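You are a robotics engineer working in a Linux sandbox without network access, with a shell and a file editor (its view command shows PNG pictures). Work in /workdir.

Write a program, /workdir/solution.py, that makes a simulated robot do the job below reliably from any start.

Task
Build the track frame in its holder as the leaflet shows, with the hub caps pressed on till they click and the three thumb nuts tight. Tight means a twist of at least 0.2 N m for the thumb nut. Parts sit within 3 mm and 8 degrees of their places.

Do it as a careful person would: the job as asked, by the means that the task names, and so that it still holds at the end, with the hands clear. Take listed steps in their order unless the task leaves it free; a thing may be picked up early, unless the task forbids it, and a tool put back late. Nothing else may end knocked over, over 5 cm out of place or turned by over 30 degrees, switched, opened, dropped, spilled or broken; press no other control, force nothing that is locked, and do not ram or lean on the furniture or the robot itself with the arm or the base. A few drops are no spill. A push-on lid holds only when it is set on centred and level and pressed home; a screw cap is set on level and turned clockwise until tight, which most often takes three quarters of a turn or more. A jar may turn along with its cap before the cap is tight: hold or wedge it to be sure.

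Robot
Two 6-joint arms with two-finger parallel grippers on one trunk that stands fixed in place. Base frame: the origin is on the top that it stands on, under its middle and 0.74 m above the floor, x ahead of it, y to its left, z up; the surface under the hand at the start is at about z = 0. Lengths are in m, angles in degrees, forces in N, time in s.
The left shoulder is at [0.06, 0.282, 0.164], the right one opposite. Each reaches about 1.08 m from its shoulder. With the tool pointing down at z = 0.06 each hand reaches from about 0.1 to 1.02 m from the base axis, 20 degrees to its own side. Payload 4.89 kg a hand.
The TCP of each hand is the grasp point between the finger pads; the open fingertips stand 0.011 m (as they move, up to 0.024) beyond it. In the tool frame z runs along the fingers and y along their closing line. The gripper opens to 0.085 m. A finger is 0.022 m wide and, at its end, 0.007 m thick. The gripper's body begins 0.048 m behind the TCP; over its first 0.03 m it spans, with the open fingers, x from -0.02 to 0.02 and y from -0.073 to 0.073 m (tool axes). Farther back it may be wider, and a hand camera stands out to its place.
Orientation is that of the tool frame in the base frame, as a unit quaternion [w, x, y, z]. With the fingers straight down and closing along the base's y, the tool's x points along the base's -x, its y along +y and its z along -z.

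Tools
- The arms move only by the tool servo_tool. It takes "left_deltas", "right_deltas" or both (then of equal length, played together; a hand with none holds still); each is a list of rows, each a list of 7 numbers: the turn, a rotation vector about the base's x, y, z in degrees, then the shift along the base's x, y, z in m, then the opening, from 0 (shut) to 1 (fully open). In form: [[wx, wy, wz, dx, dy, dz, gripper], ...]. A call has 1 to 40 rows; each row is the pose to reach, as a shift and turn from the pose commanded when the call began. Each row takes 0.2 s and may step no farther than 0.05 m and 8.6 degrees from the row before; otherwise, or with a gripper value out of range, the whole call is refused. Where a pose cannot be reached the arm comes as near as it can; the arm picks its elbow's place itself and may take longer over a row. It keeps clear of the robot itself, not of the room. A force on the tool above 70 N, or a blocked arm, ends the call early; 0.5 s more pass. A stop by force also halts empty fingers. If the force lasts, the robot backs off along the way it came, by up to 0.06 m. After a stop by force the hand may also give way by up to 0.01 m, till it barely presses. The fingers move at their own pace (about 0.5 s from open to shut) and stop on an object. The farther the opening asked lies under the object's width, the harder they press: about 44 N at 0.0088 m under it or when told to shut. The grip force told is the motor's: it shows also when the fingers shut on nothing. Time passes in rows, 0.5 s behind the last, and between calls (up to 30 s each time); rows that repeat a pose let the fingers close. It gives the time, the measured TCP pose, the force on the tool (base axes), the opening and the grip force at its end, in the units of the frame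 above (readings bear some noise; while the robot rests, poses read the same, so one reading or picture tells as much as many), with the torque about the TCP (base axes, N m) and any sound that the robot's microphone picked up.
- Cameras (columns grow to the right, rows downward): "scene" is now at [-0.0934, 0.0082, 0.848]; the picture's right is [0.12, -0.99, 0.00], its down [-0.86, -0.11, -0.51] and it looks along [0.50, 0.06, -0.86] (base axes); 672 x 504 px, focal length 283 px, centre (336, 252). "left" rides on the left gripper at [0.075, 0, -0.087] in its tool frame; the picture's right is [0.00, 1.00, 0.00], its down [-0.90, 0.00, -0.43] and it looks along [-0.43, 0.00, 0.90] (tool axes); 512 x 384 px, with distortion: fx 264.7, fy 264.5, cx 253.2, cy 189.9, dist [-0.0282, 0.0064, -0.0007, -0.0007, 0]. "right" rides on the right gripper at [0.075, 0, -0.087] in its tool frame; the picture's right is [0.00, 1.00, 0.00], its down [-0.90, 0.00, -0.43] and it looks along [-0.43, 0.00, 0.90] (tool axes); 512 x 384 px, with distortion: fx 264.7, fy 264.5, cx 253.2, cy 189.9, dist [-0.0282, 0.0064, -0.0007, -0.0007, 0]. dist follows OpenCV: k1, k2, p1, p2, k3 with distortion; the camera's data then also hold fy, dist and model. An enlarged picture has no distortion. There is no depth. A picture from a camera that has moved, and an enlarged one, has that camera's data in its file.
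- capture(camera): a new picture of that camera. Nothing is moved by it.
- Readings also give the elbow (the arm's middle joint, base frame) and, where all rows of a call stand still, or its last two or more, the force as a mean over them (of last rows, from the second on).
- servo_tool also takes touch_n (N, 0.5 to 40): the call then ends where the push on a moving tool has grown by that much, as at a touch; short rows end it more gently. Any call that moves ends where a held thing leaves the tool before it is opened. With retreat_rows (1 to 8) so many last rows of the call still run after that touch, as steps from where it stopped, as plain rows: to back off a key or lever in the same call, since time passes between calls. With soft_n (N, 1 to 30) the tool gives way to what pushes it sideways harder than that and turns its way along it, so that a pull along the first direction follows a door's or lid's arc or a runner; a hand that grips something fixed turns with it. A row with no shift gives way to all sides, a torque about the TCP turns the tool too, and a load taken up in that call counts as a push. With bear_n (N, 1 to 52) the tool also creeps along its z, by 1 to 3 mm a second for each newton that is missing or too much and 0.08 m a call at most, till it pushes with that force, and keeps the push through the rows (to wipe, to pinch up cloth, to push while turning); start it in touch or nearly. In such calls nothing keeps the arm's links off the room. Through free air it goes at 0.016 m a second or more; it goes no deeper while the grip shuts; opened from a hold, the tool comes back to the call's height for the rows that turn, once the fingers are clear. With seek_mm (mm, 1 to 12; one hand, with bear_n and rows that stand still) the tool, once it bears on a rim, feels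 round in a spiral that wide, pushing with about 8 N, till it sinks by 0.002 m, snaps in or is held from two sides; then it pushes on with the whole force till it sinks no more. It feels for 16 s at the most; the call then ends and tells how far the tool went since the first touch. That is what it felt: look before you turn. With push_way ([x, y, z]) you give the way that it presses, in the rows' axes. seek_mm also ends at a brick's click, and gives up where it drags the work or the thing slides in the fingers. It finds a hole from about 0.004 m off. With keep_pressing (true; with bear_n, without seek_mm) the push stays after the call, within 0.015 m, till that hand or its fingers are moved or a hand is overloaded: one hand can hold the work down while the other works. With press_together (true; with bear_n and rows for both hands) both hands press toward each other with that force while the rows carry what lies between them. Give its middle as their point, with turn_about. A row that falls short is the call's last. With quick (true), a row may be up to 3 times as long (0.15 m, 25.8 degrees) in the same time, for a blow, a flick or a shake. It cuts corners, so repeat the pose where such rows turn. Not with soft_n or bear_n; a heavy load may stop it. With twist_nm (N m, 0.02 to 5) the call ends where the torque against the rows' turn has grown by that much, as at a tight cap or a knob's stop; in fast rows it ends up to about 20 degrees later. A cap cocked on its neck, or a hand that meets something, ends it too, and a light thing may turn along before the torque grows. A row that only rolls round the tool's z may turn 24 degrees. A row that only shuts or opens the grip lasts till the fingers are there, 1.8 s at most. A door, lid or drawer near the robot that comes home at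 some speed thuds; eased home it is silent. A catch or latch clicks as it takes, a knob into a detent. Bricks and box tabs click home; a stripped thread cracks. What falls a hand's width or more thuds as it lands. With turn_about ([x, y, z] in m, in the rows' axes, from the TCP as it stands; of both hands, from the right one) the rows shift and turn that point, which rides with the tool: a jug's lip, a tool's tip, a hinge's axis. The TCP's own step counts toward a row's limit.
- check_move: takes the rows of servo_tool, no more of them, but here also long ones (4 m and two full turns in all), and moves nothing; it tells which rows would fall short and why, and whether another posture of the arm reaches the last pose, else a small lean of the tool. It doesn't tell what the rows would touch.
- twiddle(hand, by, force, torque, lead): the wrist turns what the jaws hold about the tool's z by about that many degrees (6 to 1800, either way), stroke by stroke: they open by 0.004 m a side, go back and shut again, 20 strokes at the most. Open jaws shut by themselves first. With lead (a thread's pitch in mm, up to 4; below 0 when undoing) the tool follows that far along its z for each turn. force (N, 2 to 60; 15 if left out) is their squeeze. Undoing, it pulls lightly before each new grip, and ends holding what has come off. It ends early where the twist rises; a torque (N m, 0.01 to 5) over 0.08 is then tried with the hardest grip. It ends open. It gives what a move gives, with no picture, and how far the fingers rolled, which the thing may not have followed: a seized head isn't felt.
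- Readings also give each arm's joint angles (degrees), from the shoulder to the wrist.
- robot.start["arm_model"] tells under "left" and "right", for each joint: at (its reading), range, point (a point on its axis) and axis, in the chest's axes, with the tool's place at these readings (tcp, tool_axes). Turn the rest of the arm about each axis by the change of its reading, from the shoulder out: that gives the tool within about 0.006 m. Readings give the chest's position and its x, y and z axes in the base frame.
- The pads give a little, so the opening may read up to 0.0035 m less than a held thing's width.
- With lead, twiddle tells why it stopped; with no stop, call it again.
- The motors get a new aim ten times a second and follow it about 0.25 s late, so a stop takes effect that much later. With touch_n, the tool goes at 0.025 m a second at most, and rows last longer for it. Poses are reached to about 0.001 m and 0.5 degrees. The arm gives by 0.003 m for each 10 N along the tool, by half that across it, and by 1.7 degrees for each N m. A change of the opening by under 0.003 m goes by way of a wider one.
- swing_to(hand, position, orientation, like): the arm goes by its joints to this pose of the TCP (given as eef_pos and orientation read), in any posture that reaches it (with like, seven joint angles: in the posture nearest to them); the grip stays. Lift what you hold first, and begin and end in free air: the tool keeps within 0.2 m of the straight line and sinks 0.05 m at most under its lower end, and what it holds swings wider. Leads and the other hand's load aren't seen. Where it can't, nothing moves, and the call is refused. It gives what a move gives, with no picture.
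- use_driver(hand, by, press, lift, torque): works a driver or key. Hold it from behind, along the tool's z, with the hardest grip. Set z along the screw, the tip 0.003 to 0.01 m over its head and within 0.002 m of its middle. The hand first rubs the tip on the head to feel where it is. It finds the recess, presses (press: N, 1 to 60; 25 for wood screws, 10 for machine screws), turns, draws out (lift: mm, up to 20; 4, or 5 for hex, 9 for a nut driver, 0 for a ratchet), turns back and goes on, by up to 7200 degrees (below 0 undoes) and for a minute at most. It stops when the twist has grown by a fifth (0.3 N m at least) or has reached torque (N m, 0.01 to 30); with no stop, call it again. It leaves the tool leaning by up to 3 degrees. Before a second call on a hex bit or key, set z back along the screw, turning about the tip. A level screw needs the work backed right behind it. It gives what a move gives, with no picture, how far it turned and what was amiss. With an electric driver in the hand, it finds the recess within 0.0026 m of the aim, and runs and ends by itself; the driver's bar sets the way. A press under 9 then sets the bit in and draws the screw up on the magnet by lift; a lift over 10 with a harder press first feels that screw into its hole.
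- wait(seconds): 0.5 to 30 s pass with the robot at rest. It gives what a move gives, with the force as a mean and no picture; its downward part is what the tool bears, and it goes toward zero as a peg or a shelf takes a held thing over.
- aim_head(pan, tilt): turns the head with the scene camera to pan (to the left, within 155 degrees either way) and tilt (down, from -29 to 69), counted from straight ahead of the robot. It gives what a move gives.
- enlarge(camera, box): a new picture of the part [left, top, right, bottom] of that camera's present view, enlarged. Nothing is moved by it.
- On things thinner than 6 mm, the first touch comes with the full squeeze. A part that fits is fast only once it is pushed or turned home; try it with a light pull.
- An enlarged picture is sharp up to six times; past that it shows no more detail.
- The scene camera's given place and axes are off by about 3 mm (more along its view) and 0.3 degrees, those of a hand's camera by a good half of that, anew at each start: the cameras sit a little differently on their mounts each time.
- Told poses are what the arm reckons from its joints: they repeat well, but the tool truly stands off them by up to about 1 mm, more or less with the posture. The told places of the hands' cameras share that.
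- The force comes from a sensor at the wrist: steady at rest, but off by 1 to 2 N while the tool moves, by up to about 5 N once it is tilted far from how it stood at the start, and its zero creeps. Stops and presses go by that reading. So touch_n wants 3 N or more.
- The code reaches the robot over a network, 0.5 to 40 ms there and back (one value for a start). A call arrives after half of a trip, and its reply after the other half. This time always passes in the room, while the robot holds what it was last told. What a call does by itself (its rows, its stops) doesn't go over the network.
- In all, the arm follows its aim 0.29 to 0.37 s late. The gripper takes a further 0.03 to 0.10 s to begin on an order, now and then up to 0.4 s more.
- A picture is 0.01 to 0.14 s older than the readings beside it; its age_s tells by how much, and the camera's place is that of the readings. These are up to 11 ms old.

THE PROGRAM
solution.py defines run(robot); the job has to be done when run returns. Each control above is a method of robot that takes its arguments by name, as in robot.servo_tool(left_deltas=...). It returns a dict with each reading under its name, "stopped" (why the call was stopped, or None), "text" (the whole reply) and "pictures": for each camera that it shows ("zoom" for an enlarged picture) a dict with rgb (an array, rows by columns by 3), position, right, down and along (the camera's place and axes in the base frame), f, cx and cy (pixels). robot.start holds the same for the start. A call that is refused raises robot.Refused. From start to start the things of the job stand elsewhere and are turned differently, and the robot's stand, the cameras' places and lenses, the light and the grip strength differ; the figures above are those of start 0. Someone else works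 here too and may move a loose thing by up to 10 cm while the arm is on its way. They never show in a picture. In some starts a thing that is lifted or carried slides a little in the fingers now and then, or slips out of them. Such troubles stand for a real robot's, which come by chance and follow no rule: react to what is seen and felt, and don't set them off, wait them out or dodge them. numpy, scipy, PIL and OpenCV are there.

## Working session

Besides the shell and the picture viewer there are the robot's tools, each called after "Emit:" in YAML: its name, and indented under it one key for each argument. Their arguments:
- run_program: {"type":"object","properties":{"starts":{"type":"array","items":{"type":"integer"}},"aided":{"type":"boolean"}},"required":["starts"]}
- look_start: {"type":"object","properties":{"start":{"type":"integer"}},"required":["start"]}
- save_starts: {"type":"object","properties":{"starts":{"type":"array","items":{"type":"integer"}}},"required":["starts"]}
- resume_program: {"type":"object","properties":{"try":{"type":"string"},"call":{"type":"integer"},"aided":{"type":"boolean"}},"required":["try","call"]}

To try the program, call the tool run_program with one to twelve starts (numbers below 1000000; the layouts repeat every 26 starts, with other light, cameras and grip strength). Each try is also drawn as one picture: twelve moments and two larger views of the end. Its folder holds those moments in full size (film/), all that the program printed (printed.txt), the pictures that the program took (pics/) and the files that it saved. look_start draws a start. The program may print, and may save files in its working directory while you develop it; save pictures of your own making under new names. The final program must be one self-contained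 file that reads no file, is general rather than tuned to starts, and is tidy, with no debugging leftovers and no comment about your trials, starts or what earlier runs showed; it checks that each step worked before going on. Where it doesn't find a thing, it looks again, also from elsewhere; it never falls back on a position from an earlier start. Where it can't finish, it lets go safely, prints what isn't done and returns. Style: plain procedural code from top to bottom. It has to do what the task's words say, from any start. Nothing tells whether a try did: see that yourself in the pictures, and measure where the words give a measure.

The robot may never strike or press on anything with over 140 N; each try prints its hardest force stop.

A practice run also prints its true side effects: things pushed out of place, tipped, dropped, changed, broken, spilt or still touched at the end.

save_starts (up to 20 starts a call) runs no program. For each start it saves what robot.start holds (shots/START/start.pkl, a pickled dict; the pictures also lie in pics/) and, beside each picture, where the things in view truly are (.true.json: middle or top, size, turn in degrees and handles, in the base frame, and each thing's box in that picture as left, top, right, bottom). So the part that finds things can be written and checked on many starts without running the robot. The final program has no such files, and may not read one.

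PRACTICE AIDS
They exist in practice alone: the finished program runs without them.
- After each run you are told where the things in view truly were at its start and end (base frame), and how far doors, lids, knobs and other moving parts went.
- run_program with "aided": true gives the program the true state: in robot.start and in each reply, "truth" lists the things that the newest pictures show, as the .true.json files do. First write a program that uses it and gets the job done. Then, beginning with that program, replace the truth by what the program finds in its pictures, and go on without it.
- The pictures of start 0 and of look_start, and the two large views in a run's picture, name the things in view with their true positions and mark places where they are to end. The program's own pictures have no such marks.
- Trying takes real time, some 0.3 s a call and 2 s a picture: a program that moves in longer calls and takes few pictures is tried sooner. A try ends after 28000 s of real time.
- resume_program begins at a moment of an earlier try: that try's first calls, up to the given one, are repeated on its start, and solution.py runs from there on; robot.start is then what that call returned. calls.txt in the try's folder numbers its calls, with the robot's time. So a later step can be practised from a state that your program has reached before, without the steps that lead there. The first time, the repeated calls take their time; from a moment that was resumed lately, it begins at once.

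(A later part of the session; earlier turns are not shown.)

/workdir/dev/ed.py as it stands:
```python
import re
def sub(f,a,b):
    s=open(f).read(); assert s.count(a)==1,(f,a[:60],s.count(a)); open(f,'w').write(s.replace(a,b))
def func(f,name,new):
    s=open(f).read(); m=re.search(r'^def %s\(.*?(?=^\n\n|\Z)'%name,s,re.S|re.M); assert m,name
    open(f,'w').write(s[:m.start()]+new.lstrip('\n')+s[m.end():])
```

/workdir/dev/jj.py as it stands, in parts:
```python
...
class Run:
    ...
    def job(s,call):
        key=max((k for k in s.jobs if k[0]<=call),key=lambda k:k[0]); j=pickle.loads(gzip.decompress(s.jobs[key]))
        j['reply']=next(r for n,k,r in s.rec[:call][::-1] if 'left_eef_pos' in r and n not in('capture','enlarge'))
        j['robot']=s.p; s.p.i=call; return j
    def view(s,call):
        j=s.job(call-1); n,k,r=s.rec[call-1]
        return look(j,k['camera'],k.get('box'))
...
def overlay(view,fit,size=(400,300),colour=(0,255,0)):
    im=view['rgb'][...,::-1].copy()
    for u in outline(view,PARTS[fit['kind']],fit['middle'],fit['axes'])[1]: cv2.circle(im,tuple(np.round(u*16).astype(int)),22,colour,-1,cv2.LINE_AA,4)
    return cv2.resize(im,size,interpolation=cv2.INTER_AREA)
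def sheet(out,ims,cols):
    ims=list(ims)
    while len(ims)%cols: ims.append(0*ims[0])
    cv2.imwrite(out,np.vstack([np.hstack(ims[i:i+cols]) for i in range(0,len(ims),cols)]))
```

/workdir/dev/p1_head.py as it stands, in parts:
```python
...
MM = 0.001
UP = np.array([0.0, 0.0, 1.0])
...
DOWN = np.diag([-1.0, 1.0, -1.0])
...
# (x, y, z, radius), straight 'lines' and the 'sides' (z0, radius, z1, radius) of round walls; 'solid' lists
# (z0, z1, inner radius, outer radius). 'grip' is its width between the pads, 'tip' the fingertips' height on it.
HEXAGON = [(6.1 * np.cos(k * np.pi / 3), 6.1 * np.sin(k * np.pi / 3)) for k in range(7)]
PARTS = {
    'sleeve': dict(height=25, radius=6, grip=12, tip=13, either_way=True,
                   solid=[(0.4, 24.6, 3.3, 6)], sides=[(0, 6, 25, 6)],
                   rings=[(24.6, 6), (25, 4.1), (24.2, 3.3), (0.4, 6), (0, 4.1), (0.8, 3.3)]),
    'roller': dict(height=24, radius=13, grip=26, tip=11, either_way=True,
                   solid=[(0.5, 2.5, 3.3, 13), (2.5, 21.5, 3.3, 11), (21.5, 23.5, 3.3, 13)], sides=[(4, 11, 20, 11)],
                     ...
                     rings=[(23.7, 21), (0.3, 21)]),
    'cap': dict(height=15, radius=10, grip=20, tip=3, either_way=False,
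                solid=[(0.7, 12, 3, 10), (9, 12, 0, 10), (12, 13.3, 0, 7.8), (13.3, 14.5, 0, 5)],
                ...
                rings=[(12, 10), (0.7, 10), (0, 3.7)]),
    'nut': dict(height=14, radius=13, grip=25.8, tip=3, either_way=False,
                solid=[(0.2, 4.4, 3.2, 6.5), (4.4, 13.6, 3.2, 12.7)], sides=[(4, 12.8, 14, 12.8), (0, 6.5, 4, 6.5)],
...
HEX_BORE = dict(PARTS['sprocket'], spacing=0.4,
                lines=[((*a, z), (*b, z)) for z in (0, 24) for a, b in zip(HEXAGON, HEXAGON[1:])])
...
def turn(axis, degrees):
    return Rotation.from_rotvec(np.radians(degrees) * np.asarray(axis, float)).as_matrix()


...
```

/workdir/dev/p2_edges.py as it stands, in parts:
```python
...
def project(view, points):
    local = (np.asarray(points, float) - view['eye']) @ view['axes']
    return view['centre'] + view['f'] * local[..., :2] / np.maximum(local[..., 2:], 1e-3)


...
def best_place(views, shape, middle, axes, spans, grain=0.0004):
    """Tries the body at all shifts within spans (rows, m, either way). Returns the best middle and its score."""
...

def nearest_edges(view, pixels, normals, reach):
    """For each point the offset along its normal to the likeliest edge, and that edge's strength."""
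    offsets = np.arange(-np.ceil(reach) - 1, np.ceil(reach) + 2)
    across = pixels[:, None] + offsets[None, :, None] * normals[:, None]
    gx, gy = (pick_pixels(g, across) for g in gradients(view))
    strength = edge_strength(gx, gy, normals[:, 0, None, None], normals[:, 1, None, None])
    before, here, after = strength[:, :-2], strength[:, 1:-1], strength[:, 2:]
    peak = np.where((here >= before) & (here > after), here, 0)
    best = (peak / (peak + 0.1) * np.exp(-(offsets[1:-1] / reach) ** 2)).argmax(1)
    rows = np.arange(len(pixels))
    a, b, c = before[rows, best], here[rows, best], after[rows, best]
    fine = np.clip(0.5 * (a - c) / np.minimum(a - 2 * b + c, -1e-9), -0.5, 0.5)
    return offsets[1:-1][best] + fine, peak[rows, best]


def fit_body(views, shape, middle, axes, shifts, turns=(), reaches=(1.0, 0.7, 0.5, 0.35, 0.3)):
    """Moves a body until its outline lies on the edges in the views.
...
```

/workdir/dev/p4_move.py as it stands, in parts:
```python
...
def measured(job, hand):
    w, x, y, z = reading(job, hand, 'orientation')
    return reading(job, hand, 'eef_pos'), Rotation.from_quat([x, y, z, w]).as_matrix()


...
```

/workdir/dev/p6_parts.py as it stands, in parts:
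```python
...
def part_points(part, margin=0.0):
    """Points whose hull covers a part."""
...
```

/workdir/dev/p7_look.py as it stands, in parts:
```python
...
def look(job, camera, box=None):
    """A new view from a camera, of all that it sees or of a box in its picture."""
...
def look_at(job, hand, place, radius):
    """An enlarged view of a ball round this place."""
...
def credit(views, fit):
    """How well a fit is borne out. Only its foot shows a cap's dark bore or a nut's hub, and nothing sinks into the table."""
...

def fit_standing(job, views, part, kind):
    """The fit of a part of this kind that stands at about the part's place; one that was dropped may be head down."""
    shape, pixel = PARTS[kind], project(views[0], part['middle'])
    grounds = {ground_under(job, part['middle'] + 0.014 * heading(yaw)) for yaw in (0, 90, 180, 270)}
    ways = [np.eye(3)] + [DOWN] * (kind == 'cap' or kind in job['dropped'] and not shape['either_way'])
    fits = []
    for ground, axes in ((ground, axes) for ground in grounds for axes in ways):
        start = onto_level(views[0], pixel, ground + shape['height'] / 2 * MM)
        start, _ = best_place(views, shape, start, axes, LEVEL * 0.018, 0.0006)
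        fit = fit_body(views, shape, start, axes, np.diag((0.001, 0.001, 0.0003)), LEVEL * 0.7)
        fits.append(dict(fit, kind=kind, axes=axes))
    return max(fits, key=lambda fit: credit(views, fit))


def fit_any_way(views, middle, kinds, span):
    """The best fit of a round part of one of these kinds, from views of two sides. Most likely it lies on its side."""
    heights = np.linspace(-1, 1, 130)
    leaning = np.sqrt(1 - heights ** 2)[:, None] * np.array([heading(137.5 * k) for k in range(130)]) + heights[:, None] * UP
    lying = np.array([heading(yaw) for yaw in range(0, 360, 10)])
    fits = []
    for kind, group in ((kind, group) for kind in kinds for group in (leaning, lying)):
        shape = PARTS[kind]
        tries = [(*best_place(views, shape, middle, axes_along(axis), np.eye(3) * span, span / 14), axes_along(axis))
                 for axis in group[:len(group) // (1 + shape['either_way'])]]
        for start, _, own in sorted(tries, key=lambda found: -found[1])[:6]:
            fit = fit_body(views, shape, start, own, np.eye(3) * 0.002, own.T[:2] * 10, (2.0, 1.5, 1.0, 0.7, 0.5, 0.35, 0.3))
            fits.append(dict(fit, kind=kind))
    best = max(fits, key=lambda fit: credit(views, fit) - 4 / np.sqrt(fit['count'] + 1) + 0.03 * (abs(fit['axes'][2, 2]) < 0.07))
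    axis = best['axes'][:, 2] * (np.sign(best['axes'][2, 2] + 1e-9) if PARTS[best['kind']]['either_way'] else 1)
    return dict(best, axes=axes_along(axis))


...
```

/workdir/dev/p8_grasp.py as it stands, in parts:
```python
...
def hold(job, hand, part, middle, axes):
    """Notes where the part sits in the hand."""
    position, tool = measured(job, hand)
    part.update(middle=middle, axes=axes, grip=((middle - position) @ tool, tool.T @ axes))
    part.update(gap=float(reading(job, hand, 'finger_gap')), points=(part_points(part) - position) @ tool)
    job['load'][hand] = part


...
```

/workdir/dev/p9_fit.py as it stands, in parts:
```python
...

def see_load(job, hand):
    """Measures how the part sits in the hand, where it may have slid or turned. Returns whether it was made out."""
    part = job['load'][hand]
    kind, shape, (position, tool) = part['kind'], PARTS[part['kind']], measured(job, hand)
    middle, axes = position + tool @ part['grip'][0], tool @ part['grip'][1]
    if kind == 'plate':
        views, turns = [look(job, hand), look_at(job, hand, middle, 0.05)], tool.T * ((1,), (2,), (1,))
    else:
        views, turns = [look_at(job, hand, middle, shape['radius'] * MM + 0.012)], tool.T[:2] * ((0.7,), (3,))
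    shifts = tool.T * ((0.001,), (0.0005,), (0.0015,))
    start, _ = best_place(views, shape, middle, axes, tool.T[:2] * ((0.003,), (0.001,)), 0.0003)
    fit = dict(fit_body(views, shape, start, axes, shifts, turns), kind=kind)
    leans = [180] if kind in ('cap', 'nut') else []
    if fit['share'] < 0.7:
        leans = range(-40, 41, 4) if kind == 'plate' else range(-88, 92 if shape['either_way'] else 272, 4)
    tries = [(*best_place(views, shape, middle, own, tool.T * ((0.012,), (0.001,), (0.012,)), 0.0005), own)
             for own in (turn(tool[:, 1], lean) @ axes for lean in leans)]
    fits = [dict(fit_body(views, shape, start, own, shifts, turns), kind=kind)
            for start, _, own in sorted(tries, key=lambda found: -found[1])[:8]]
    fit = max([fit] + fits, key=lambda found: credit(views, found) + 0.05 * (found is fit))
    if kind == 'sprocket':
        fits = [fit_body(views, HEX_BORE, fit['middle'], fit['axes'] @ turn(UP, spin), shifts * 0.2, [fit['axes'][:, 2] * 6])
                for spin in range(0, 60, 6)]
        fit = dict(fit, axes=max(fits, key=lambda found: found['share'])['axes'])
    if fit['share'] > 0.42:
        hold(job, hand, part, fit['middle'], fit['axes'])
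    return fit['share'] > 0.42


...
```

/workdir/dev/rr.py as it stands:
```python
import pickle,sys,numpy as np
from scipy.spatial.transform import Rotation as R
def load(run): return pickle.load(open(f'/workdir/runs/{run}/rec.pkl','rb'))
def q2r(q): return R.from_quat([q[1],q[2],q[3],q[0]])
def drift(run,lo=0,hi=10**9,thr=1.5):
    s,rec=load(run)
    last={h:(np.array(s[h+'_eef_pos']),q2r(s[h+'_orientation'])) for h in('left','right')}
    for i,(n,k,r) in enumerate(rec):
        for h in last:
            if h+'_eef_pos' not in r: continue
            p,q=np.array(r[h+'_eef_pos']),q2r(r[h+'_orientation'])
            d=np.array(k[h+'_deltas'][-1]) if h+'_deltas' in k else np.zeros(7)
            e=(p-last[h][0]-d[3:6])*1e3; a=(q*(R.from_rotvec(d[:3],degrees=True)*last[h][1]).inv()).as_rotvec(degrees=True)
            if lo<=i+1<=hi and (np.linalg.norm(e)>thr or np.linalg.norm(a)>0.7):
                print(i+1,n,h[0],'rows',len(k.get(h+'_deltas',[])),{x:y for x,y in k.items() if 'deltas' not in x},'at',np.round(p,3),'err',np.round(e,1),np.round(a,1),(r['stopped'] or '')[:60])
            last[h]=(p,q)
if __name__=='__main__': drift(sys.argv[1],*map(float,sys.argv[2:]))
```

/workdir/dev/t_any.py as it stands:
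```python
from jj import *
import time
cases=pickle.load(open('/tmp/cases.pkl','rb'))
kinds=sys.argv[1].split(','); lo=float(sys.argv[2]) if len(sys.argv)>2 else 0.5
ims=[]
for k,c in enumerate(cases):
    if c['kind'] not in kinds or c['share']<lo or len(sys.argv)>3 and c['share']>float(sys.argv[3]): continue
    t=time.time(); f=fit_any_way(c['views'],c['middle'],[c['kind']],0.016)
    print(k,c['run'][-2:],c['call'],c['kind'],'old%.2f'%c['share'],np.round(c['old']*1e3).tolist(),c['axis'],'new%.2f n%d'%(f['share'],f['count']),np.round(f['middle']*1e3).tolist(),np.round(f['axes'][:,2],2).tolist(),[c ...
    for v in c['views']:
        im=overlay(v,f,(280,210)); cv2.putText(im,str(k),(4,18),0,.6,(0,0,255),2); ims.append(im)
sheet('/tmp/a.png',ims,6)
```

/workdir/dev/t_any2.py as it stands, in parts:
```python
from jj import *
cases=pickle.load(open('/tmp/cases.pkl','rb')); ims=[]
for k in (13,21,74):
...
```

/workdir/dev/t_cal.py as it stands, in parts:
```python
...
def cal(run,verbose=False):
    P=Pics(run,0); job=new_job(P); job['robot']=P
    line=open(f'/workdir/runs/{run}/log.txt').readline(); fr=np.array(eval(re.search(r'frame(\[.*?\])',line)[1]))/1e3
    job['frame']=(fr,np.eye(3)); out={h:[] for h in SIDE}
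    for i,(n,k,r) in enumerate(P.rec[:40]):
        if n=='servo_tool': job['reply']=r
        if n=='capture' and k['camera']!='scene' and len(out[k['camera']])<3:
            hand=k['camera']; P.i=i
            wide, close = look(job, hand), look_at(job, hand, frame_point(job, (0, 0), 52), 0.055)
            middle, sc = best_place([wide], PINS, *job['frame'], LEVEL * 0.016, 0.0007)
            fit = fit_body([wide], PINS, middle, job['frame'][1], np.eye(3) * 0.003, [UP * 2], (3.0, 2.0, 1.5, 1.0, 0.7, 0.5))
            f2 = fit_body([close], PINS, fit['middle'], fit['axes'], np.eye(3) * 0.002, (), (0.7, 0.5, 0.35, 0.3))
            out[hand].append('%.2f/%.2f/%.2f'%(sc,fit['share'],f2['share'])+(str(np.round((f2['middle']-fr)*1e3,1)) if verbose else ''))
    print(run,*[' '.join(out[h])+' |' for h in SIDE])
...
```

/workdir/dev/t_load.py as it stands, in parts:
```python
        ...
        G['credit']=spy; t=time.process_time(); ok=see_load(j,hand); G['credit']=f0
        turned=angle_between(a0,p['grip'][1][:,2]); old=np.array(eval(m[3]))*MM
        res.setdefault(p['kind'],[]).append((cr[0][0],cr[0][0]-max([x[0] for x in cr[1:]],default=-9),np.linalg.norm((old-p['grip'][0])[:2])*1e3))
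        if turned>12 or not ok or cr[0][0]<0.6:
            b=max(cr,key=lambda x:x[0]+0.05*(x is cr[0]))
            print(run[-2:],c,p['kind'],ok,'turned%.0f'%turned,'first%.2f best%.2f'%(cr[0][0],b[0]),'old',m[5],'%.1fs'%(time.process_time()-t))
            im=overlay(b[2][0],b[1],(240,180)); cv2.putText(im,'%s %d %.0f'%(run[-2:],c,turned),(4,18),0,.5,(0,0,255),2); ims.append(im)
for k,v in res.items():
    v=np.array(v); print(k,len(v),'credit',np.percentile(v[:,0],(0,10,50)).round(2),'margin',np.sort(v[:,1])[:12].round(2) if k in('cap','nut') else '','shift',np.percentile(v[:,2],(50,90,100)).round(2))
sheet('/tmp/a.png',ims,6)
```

View /tmp/b.png

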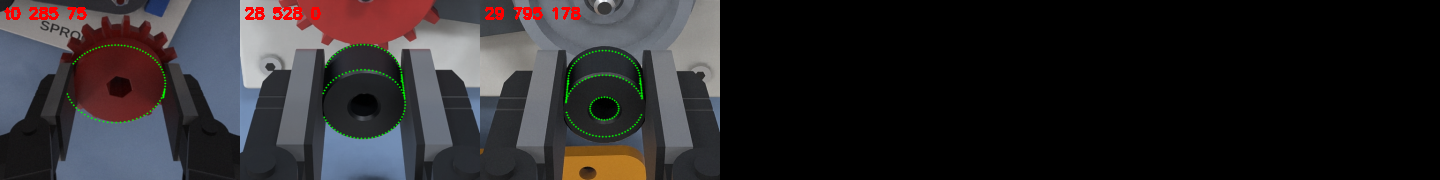

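View /tmp/a.png

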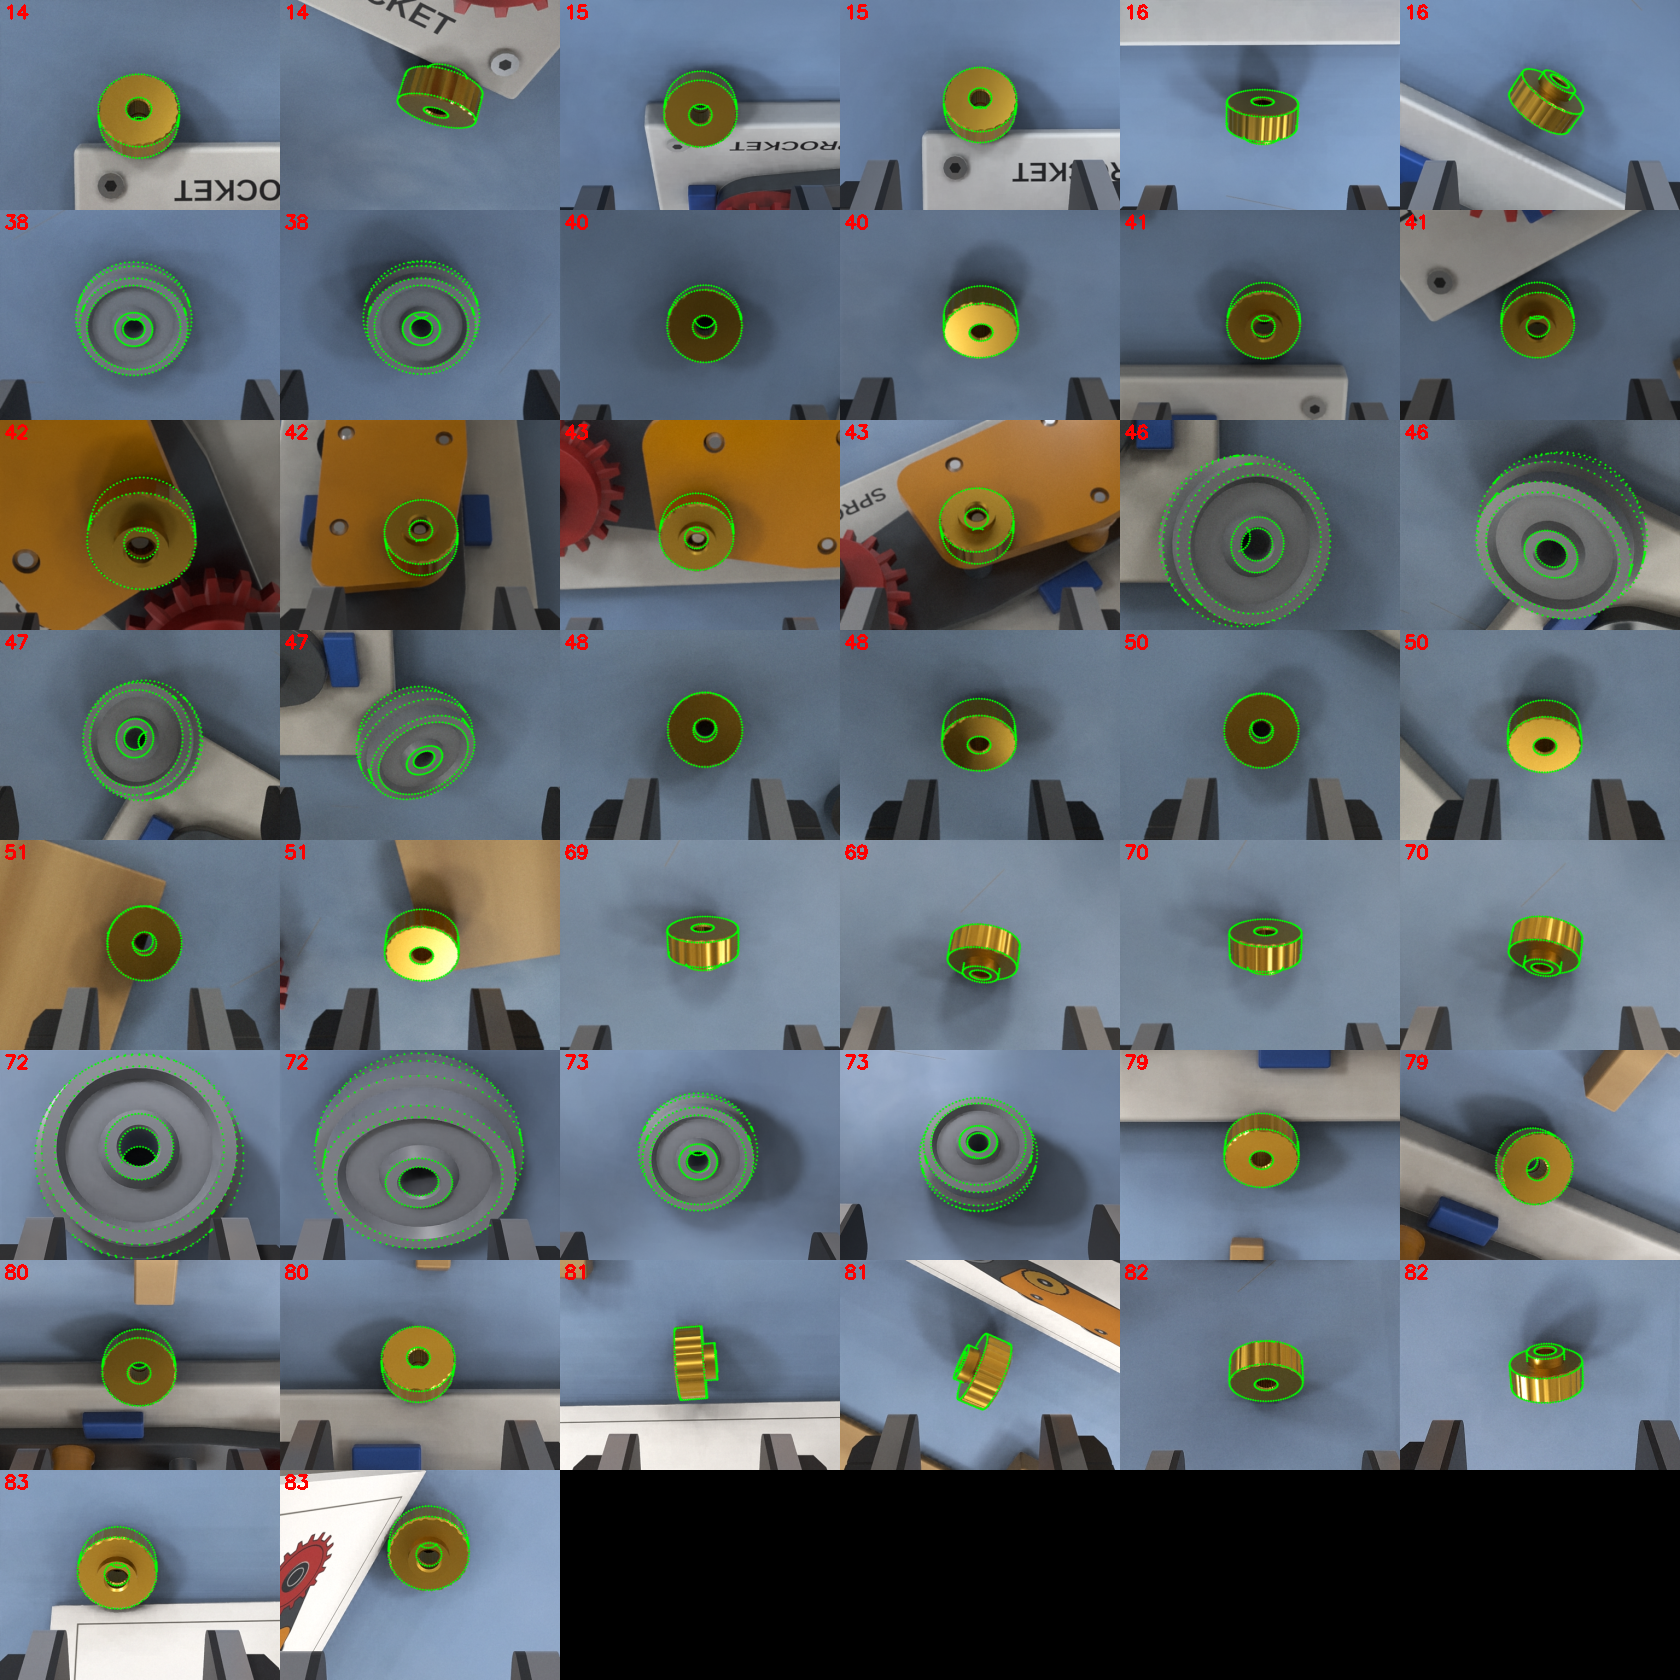

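```bash
cd /workdir/dev; python3 - <<'E'
from ed import *
sub('p1_head.py',"'cap': dict(height=15, radius=10, grip=20, tip=3, either_way=False,","'cap': dict(height=15, radius=10, grip=20, tip=3, either_way=False, bulk=6,")
sub('p1_head.py',"'nut': dict(height=14, radius=13, grip=25.8, tip=3, either_way=False,","'nut': dict(height=14, radius=13, grip=25.8, tip=3, either_way=False, bulk=9,")
sub('p1_head.py',"# (z0, z1, inner radius, outer radius). 'grip' is its width between the pads, 'tip' the fingertips' height on it.","# (z0, z1, inner radius, outer radius). 'grip' is its width between the pads, 'tip' the fingertips' height on it\n# and 'bulk' the height of the middle of its widest wall.")
sub('p7_look.py',"def fit_standing(",'''def right_way_up(views, fit):
    """A cap or a nut looks much the same turned over, so this is the better of a fit and its turned twin."""
    shape = PARTS[fit['kind']]
    if 'bulk' not in shape:
        return fit
    middle = fit['middle'] + fit['axes'][:, 2] * (2 * shape['bulk'] - shape['height']) * MM
    twin = dict(fit, **fit_body(views, shape, middle, fit['axes'] @ DOWN, np.eye(3) * 0.0005, fit['axes'].T[:2]))
    return twin if credit(views, twin) > credit(views, fit) else fit


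def fit_standing(''')
sub('p7_look.py',"            fits.append(dict(fit, kind=kind))\n    best","            fits.append(right_way_up(views, dict(fit, kind=kind)))\n    best")
func('p9_fit.py','see_load','''def see_load(job, hand):
    """Measures how the part sits in the hand, where it may have slid or turned. Returns whether it was made out."""
    part = job['load'][hand]
    kind, shape, (position, tool) = part['kind'], PARTS[part['kind']], measured(job, hand)
    middle, axes = position + tool @ part['grip'][0], tool @ part['grip'][1]
    if kind == 'plate':
        views, turns = [look(job, hand), look_at(job, hand, middle, 0.05)], tool.T * ((1,), (2,), (1,))
    else:
        views, turns = [look_at(job, hand, middle, shape['radius'] * MM + 0.012)], tool.T[:2] * ((0.7,), (3,))
    shifts = tool.T * ((0.001,), (0.0005,), (0.0015,))
    start, _ = best_place(views, shape, middle, axes, tool.T[:2] * ((0.003,), (0.001,)), 0.0003)
    fit = fit_body(views, shape, start, axes, shifts, turns)
    if fit['share'] < 0.7:
        most = 40 if shape['grip'] > 50 else 92
        tries = [(*best_place(views, shape, middle, own, tool.T * ((0.012,), (0.001,), (0.012,)), 0.0005), own)
                 for own in (turn(tool[:, 1], lean) @ axes for lean in range(-most, most + 1, 4))]
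        fits = [fit_body(views, shape, start, own, shifts, turns) for start, _, own in best_few(tries, 6)]
        fit = max([dict(fit, share=fit['share'] + 0.05)] + fits, key=lambda found: found['share'])
    fit = right_way_up(views, dict(fit, kind=kind))
    if kind == 'sprocket':
        fits = [fit_body(views, HEX_BORE, fit['middle'], fit['axes'] @ turn(UP, spin), shifts * 0.2, [fit['axes'][:, 2] * 6])
                for spin in range(0, 60, 6)]
        fit = dict(fit, axes=max(fits, key=lambda found: found['share'])['axes'])
    if fit['share'] > 0.45:
        hold(job, hand, part, fit['middle'], fit['axes'])
    return fit['share'] > 0.45
''')
sub('p7_look.py',"in sorted(tries, key=lambda found: -found[1])[:6]:","in best_few(tries, 6):")
sub('p2_edges.py',"def nearest_edges(",'''def best_few(tries, count):
    """The tries, each a place, its score and more, that score best."""
    return sorted(tries, key=lambda found: -found[1])[:count]


def nearest_edges(''')
s=open('t_load.py').read()
s=s.replace("        turned=angle","        if not cr: cr=[(0.9,None,None)]\n        turned=angle").replace("cr[0][0],cr[0][0]-max([x[0] for x in cr[1:]],default=-9)","cr[-1][0],cr[-1][0]-cr[0][0]").replace("if turned>12 or not ok or cr[0][0]<0.6:","if (turned>12 or not ok or cr[-1][0]<0.6) and cr[0][1]:").replace("x[0]+0.05*(x is cr[0])","x[0]").replace("'first%.2f best%.2f'%(cr[0][0],b[0])","'first%.2f best%.2f'%(cr[-1][0],b[0])").replace("np.sort(v[:,1])[:12]","np.sort(v[:,1])[:16]")
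open('t_load.py','w').write(s)
E
python3 t_load.py; cp /tmp/a.png /tmp/b.png; python3 t_any.py nut,cap 0.45 | cut -c1-170
```

```text
27 433 cap True turned180 first0.67 best0.92 old 0.97 0.0s
27 478 cap True turned179 first0.66 best0.88 old 0.96 0.0s
28 528 cap True turned180 first0.60 best0.84 old 0.90 0.0s
29 571 cap True turned179 first0.66 best0.82 old 0.96 0.0s
29 615 cap True turned179 first0.62 best0.88 old 0.92 0.0s
29 660 cap True turned179 first0.65 best0.78 old 0.95 0.0s
29 705 cap True turned180 first0.65 best0.89 old 0.95 0.0s
29 750 cap True turned179 first0.68 best0.85 old 0.98 0.0s
29 795 cap True turned178 first0.59 best0.75 old 0.89 0.0s
31 580 nut True turned180 first0.80 best1.01 old 0.80 0.0s
sleeve 68 credit [0.9 0.9 0.9] margin  shift [0.04 0.06 0.06]
roller 110 credit [0.9 0.9 0.9] margin  shift [0.04 0.05 0.07]
top roller 43 credit [0.9 0.9 0.9] margin  shift [0.04 0.05 0.06]
idler 20 credit [0.9 0.9 0.9] margin  shift [0.04 0.06 0.06]
sprocket 21 credit [0.9 0.9 0.9] margin  shift [0.05 0.06 0.07]
cap 47 credit [0.59 0.65 0.92] margin [-0.26 -0.25 -0.24 -0.23 -0.22 -0.17 -0.16 -0.16 -0.13  0.31  0.35  0.35
  0.35  0.36  0.36  0.37] shift [0.05 0.09 0.18]
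nut 44 credit [0.8  0.88 0.92] margin [-0.21  0.07  0.09  0.09  0.1   0.11  0.12  0.13  0.13  0.13  0.14  0.17
  0.18  0.19  0.2   0.21] shift [0.04 0.06 0.1 ]
1 27 558 cap old0.71 [320.0, 33.0, 43.0] [1.0, -0.0, -0.0] new0.63 n328 [317.0, 33.0, 42.0] [-1.0, -0.02, -0.04] [True, True] 1.0s
2 27 564 cap old0.55 [314.0, 34.0, 37.0] [-0.89, -0.01, 0.45] new0.58 n330 [314.0, 34.0, 37.0] [-0.89, -0.0, 0.46] [True, True] 1.0s
3 27 595 cap old0.62 [315.0, 33.0, 47.0] [-1.0, -0.01, -0.06] new0.64 n308 [315.0, 33.0, 47.0] [-1.0, -0.0, -0.07] [True, True] 1.0s
4 27 723 cap old0.66 [314.0, 34.0, 44.0] [-1.0, -0.01, -0.08] new0.65 n320 [314.0, 33.0, 44.0] [-1.0, -0.01, -0.08] [True, True] 1.0s
7 27 844 cap old0.47 [369.0, -160.0, 18.0] [0.06, -0.12, 0.99] new0.43 n331 [372.0, -164.0, 23.0] [0.36, 0.93, -0.05] [False, False] 1.0s
13 28 474 cap old0.48 [149.0, -21.0, 8.0] [0.05, -0.21, 0.98] new0.87 n320 [148.0, -22.0, 10.0] [-1.0, -0.07, -0.0] [True, True] 1.0s
14 28 660 nut old0.82 [236.0, -78.0, 10.0] [-0.54, 0.01, 0.84] new0.85 n404 [236.0, -78.0, 10.0] [-0.53, 0.0, 0.85] [True, True] 1.2s
15 28 666 nut old0.86 [236.0, -79.0, 10.0] [-0.54, -0.0, 0.84] new0.85 n385 [236.0, -79.0, 10.0] [-0.54, 0.0, 0.84] [True, True] 1.1s
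16 28 793 nut old0.85 [218.0, 67.0, 14.0] [1.0, -0.03, -0.01] new0.86 n438 [218.0, 67.0, 14.0] [1.0, -0.03, 0.0] [True, True] 1.2s
21 29 524 cap old0.63 [209.0, -32.0, 11.0] [0.39, -0.19, 0.9] new0.81 n306 [208.0, -32.0, 11.0] [-0.94, 0.34, -0.01] [True, True] 1.0s
40 31 550 nut old0.75 [227.0, -306.0, 7.0] [0, 0, 1] new0.76 n382 [227.0, -306.0, 7.0] [0.04, -0.02, 1.0] [True, True] 1.2s
41 31 571 nut old0.74 [276.0, -270.0, 3.0] [0, 0, 1] new0.70 n500 [276.0, -270.0, 7.0] [-0.02, 0.01, -1.0] [True, True] 1.1s
42 31 722 nut old0.72 [316.0, -146.0, 54.0] [0, 0, 1] new0.76 n498 [316.0, -146.0, 58.0] [0.04, -0.01, -1.0] [True, True] 1.1s
43 31 728 nut old0.53 [319.0, -146.0, 51.0] [-0.49, 0.12, 0.86] new0.69 n498 [315.0, -145.0, 58.0] [0.04, 0.02, -1.0] [True, True] 1.1s
48 32 469 nut old0.66 [154.0, -229.0, 7.0] [0, 0, 1] new0.65 n356 [154.0, -229.0, 7.0] [-0.01, -0.0, 1.0] [True, True] 1.1s
50 32 588 nut old0.76 [284.0, -249.0, 7.0] [0, 0, 1] new0.77 n381 [284.0, -249.0, 7.0] [-0.01, -0.02, 1.0] [True, True] 1.1s
51 32 593 nut old0.75 [281.0, -412.0, 15.0] [0, 0, 1] new0.76 n382 [281.0, -412.0, 15.0] [-0.04, -0.01, 1.0] [True, True] 1.1s
68 35 426 cap old0.54 [606.0, -180.0, -3.0] [0.04, -0.9, -0.43] new0.45 n353 [609.0, -189.0, 22.0] [0.01, 0.92, 0.39] [True, True] 1.0s
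69 35 538 nut old0.83 [189.0, -109.0, 13.0] [-0.14, -0.99, -0.01] new0.86 n439 [189.0, -109.0, 13.0] [-0.14, -0.99, 0.0] [True, True] 1.1s
70 35 552 nut old0.83 [189.0, -110.0, 13.0] [-0.15, -0.99, -0.0] new0.85 n439 [189.0, -110.0, 13.0] [-0.15, -0.99, 0.0] [True, True] 1.1s
74 36 356 cap old0.46 [204.0, -106.0, 8.0] [0.36, -0.07, 0.93] new0.69 n330 [203.0, -105.0, 10.0] [-0.31, 0.95, 0.0] [True, True] 1.0s
79 37 644 nut old0.86 [423.0, -28.0, 9.0] [0.53, -0.01, 0.85] new0.86 n381 [423.0, -28.0, 9.0] [0.53, -0.01, 0.85] [True, True] 1.2s
80 37 649 nut old0.83 [423.0, -27.0, 9.0] [0.54, -0.03, 0.84] new0.83 n385 [423.0, -27.0, 9.0] [0.54, -0.03, 0.84] [True, True] 1.2s
81 37 788 nut old0.75 [557.0, 7.0, 13.0] [0.05, -1.0, -0.02] new0.75 n462 [557.0, 7.0, 13.0] [0.07, -1.0, -0.02] [True, True] 1.1s
82 37 805 nut old0.84 [509.0, -109.0, 13.0] [0.06, -1.0, -0.01] new0.84 n425 [509.0, -109.0, 13.0] [0.05, -1.0, -0.01] [True, True] 1.1s
83 37 921 nut old0.79 [567.0, -122.0, 2.0] [0, 0, 1] new0.77 n501 [567.0, -122.0, 7.0] [0.01, 0.0, -1.0] [True, True] 1.2s
```

View /tmp/b.png

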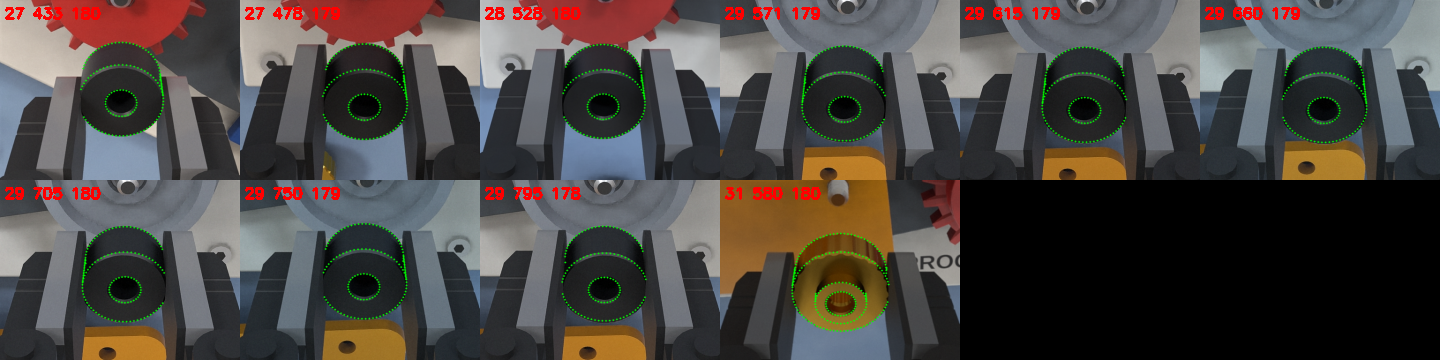

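```bash
cd /workdir/dev; python3 - <<'E'
from ed import *
sub('p7_look.py',"return twin if credit(views, twin) > credit(views, fit) else fit","return twin if credit(views, twin) > credit(views, fit) + 0.04 else fit")
E
cat > t_blue.py <<'E'
from jj import *
cases=pickle.load(open('/tmp/cases.pkl','rb')); ims=[]
def tint(view,part):
    hull = cv2.convexHull(np.round(project(view, part_points(part, -0.001))).astype(np.int32))
    pixels = view['rgb'][cv2.fillConvexPoly(np.zeros(view['rgb'].shape[:2], np.uint8), hull, 1) > 0]
    logs = np.log(pixels + 12.0); red=logs[:,0]-logs[:,2]
    return '%.2f/%.2f'%(np.median(red),(red<-0.6).mean())
for k,c in enumerate(cases):
    if c['kind'] in ('nut','top roller','sprocket') and k not in (41,42,43,83): continue
    f=fit_any_way(c['views'],c['middle'],[c['kind']],0.016)
    if f['share']>0.5: print(k,c['run'][-2:],c['call'],c['kind'],'%.2f'%f['share'],np.round(f['middle']*1e3).tolist(),np.round(f['axes'][:,2],1).tolist(),[tint(v,f) for v in c['views']])
    if 0.5<f['share']<0.7 and c['kind'] not in ('idler','nut'):
        for v in c['views']:
            im=overlay(v,f,(240,180)); cv2.putText(im,'%d %s %.2f'%(k,c['kind'],f['share']),(4,18),0,.5,(0,0,255),2); ims.append(im)
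sheet('/tmp/a.png',ims,6)
E
python3 t_blue.py
```

```text
0 27 84 sleeve 0.70 [456.0, -29.0, 12.0] [0.1, -0.0, 1.0] ['-0.29/0.00', '-0.26/0.00']
1 27 558 cap 0.63 [317.0, 33.0, 42.0] [-1.0, -0.0, -0.0] ['-0.89/0.78', '0.04/0.00']
2 27 564 cap 0.58 [314.0, 34.0, 37.0] [-0.9, -0.0, 0.5] ['-0.86/0.59', '0.07/0.00']
3 27 595 cap 0.64 [315.0, 33.0, 47.0] [-1.0, -0.0, -0.1] ['0.04/0.06', '-0.90/0.78']
4 27 723 cap 0.65 [314.0, 33.0, 44.0] [-1.0, -0.0, -0.1] ['0.06/0.07', '-0.90/0.80']
9 28 46 sleeve 0.90 [132.0, -112.0, 12.0] [0.0, 0.0, 1.0] ['-0.40/0.00', '-0.41/0.00']
10 28 66 sleeve 0.75 [327.0, -130.0, 12.0] [0.0, -0.0, 1.0] ['-0.39/0.00', '-0.38/0.00']
11 28 87 sleeve 0.87 [338.0, -66.0, 24.0] [0.0, -0.0, 1.0] ['-0.02/0.00', '-0.06/0.00']
12 28 112 sleeve 0.78 [150.0, -338.0, 13.0] [-0.0, -0.0, 1.0] ['-0.06/0.00', '-0.39/0.00']
13 28 474 cap 0.87 [148.0, -22.0, 10.0] [-1.0, -0.1, -0.0] ['-0.10/0.00', '-0.10/0.00']
17 29 241 roller 0.64 [205.0, -444.0, 2.0] [-0.0, 0.0, 1.0] ['1.07/0.00', '0.92/0.00']
18 29 276 roller 0.85 [569.0, -148.0, 14.0] [0.0, -1.0, 0.0] ['-0.10/0.00', '-0.10/0.00']
19 29 301 roller 0.71 [569.0, -149.0, 15.0] [0.0, -1.0, 0.0] ['-0.20/0.00', '-0.19/0.00']
20 29 318 roller 0.84 [530.0, -270.0, 13.0] [-0.0, 1.0, 0.0] ['-0.26/0.00', '-0.25/0.00']
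21 29 524 cap 0.81 [208.0, -32.0, 11.0] [-0.9, 0.3, -0.0] ['-0.25/0.00', '-0.23/0.00']
22 30 68 sleeve 0.67 [375.0, -193.0, 6.0] [-0.0, 1.0, 0.1] ['0.11/0.00', '0.11/0.00']
24 30 131 sleeve 0.87 [472.0, -133.0, 6.0] [0.5, 0.9, 0.0] ['0.10/0.00', '0.09/0.00']
25 30 154 sleeve 0.90 [472.0, -133.0, 7.0] [0.5, 0.8, 0.0] ['0.15/0.00', '0.11/0.00']
35 31 112 sleeve 0.72 [534.0, -308.0, 8.0] [0.0, 1.0, 0.1] ['-0.01/0.00', '0.03/0.00']
36 31 119 sleeve 0.75 [534.0, -308.0, 8.0] [0.1, 1.0, 0.1] ['0.04/0.00', '-0.01/0.00']
37 31 137 sleeve 0.80 [530.0, -370.0, 6.0] [0.0, 1.0, 0.0] ['-0.01/0.00', '-0.01/0.00']
38 31 376 idler 0.66 [530.0, 302.0, 12.0] [0.0, 0.0, 1.0] ['-0.11/0.00', '-0.11/0.00']
41 31 571 nut 0.70 [276.0, -270.0, 7.0] [-0.0, 0.0, -1.0] ['1.25/0.00', '1.17/0.00']
42 31 722 nut 0.76 [316.0, -146.0, 58.0] [0.0, -0.0, -1.0] ['1.17/0.00', '1.27/0.00']
43 31 728 nut 0.69 [315.0, -145.0, 58.0] [0.0, 0.0, -1.0] ['1.23/0.00', '1.14/0.00']
45 32 416 idler 0.72 [348.0, 210.0, 21.0] [-0.0, 0.3, 0.9] ['-0.01/0.00', '-0.02/0.00']
46 32 443 idler 0.76 [348.0, 210.0, 21.0] [-0.0, 0.3, 0.9] ['-0.01/0.00', '-0.01/0.00']
47 32 448 idler 0.74 [347.0, 210.0, 21.0] [0.0, 0.3, 0.9] ['-0.01/0.00', '-0.02/0.00']
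53 34 79 sleeve 0.58 [275.0, -382.0, 5.0] [-0.1, 1.0, 0.0] ['0.00/0.00', '0.00/0.00']
54 34 113 sleeve 0.51 [444.0, -277.0, 6.0] [1.0, -0.0, 0.0] ['0.62/0.00', '0.48/0.00']
57 34 171 sleeve 0.52 [442.0, -277.0, 5.0] [-1.0, 0.0, 0.0] ['0.61/0.00', '0.57/0.00']
58 34 217 sleeve 0.80 [470.0, -499.0, 12.0] [0.0, 0.0, 1.0] ['-0.32/0.00', '-0.33/0.00']
59 34 257 sleeve 0.81 [275.0, -382.0, 6.0] [-0.2, 1.0, 0.0] ['-0.01/0.00', '0.00/0.00']
60 34 285 sleeve 0.64 [227.0, -322.0, 6.0] [-0.7, 0.7, 0.1] ['-0.01/0.00', '0.01/0.00']
61 34 311 sleeve 0.86 [228.0, -322.0, 6.0] [0.8, -0.6, 0.0] ['-0.05/0.00', '0.01/0.00']
62 34 348 sleeve 0.53 [488.0, -295.0, 4.0] [-0.4, 0.9, 0.0] ['-0.26/0.00', '-0.27/0.00']
63 34 353 sleeve 0.60 [484.0, -296.0, 5.0] [-0.7, 0.7, 0.1] ['-0.01/0.00', '0.00/0.00']
65 35 115 sleeve 0.83 [461.0, -184.0, 7.0] [-0.6, 0.8, 0.0] ['0.12/0.00', '0.09/0.00']
66 35 120 sleeve 0.87 [462.0, -184.0, 6.0] [-0.5, 0.8, 0.0] ['0.07/0.00', '0.11/0.00']
72 36 274 idler 0.76 [116.0, 250.0, 12.0] [0.0, 0.0, 1.0] ['-0.07/0.00', '-0.07/0.00']
73 36 298 idler 0.73 [146.0, 181.0, 12.0] [-0.0, 0.0, 1.0] ['-0.06/0.00', '-0.05/0.00']
74 36 356 cap 0.69 [203.0, -105.0, 10.0] [-0.3, 1.0, 0.0] ['0.01/0.00', '0.04/0.00']
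75 37 98 sleeve 0.92 [228.0, 57.0, 13.0] [-0.0, -0.0, 1.0] ['-0.30/0.00', '-0.30/0.00']
76 37 193 roller 0.82 [284.0, 356.0, 13.0] [-0.6, 0.8, 0.0] ['-0.14/0.00', '-0.14/0.00']
77 37 227 roller 0.78 [505.0, 212.0, 13.0] [-0.3, 0.9, 0.0] ['-0.21/0.00', '-0.08/0.00']
78 37 248 roller 0.79 [394.0, 398.0, 13.0] [-0.3, 1.0, 0.0] ['-0.29/0.00', '-0.11/0.00']
83 37 921 nut 0.77 [567.0, -122.0, 7.0] [0.0, 0.0, -1.0] ['1.24/0.00', '1.23/0.00']
85 38 75 sleeve 0.80 [214.0, -112.0, 6.0] [-1.0, 0.0, 0.0] ['0.03/0.00', '-0.01/0.00']
86 38 250 roller 0.83 [425.0, 15.0, 18.0] [0.7, -0.0, 0.7] ['0.04/0.00', '0.00/0.00']
87 38 276 roller 0.80 [426.0, 16.0, 19.0] [0.7, 0.0, 0.7] ['0.04/0.00', '-0.06/0.00']
```

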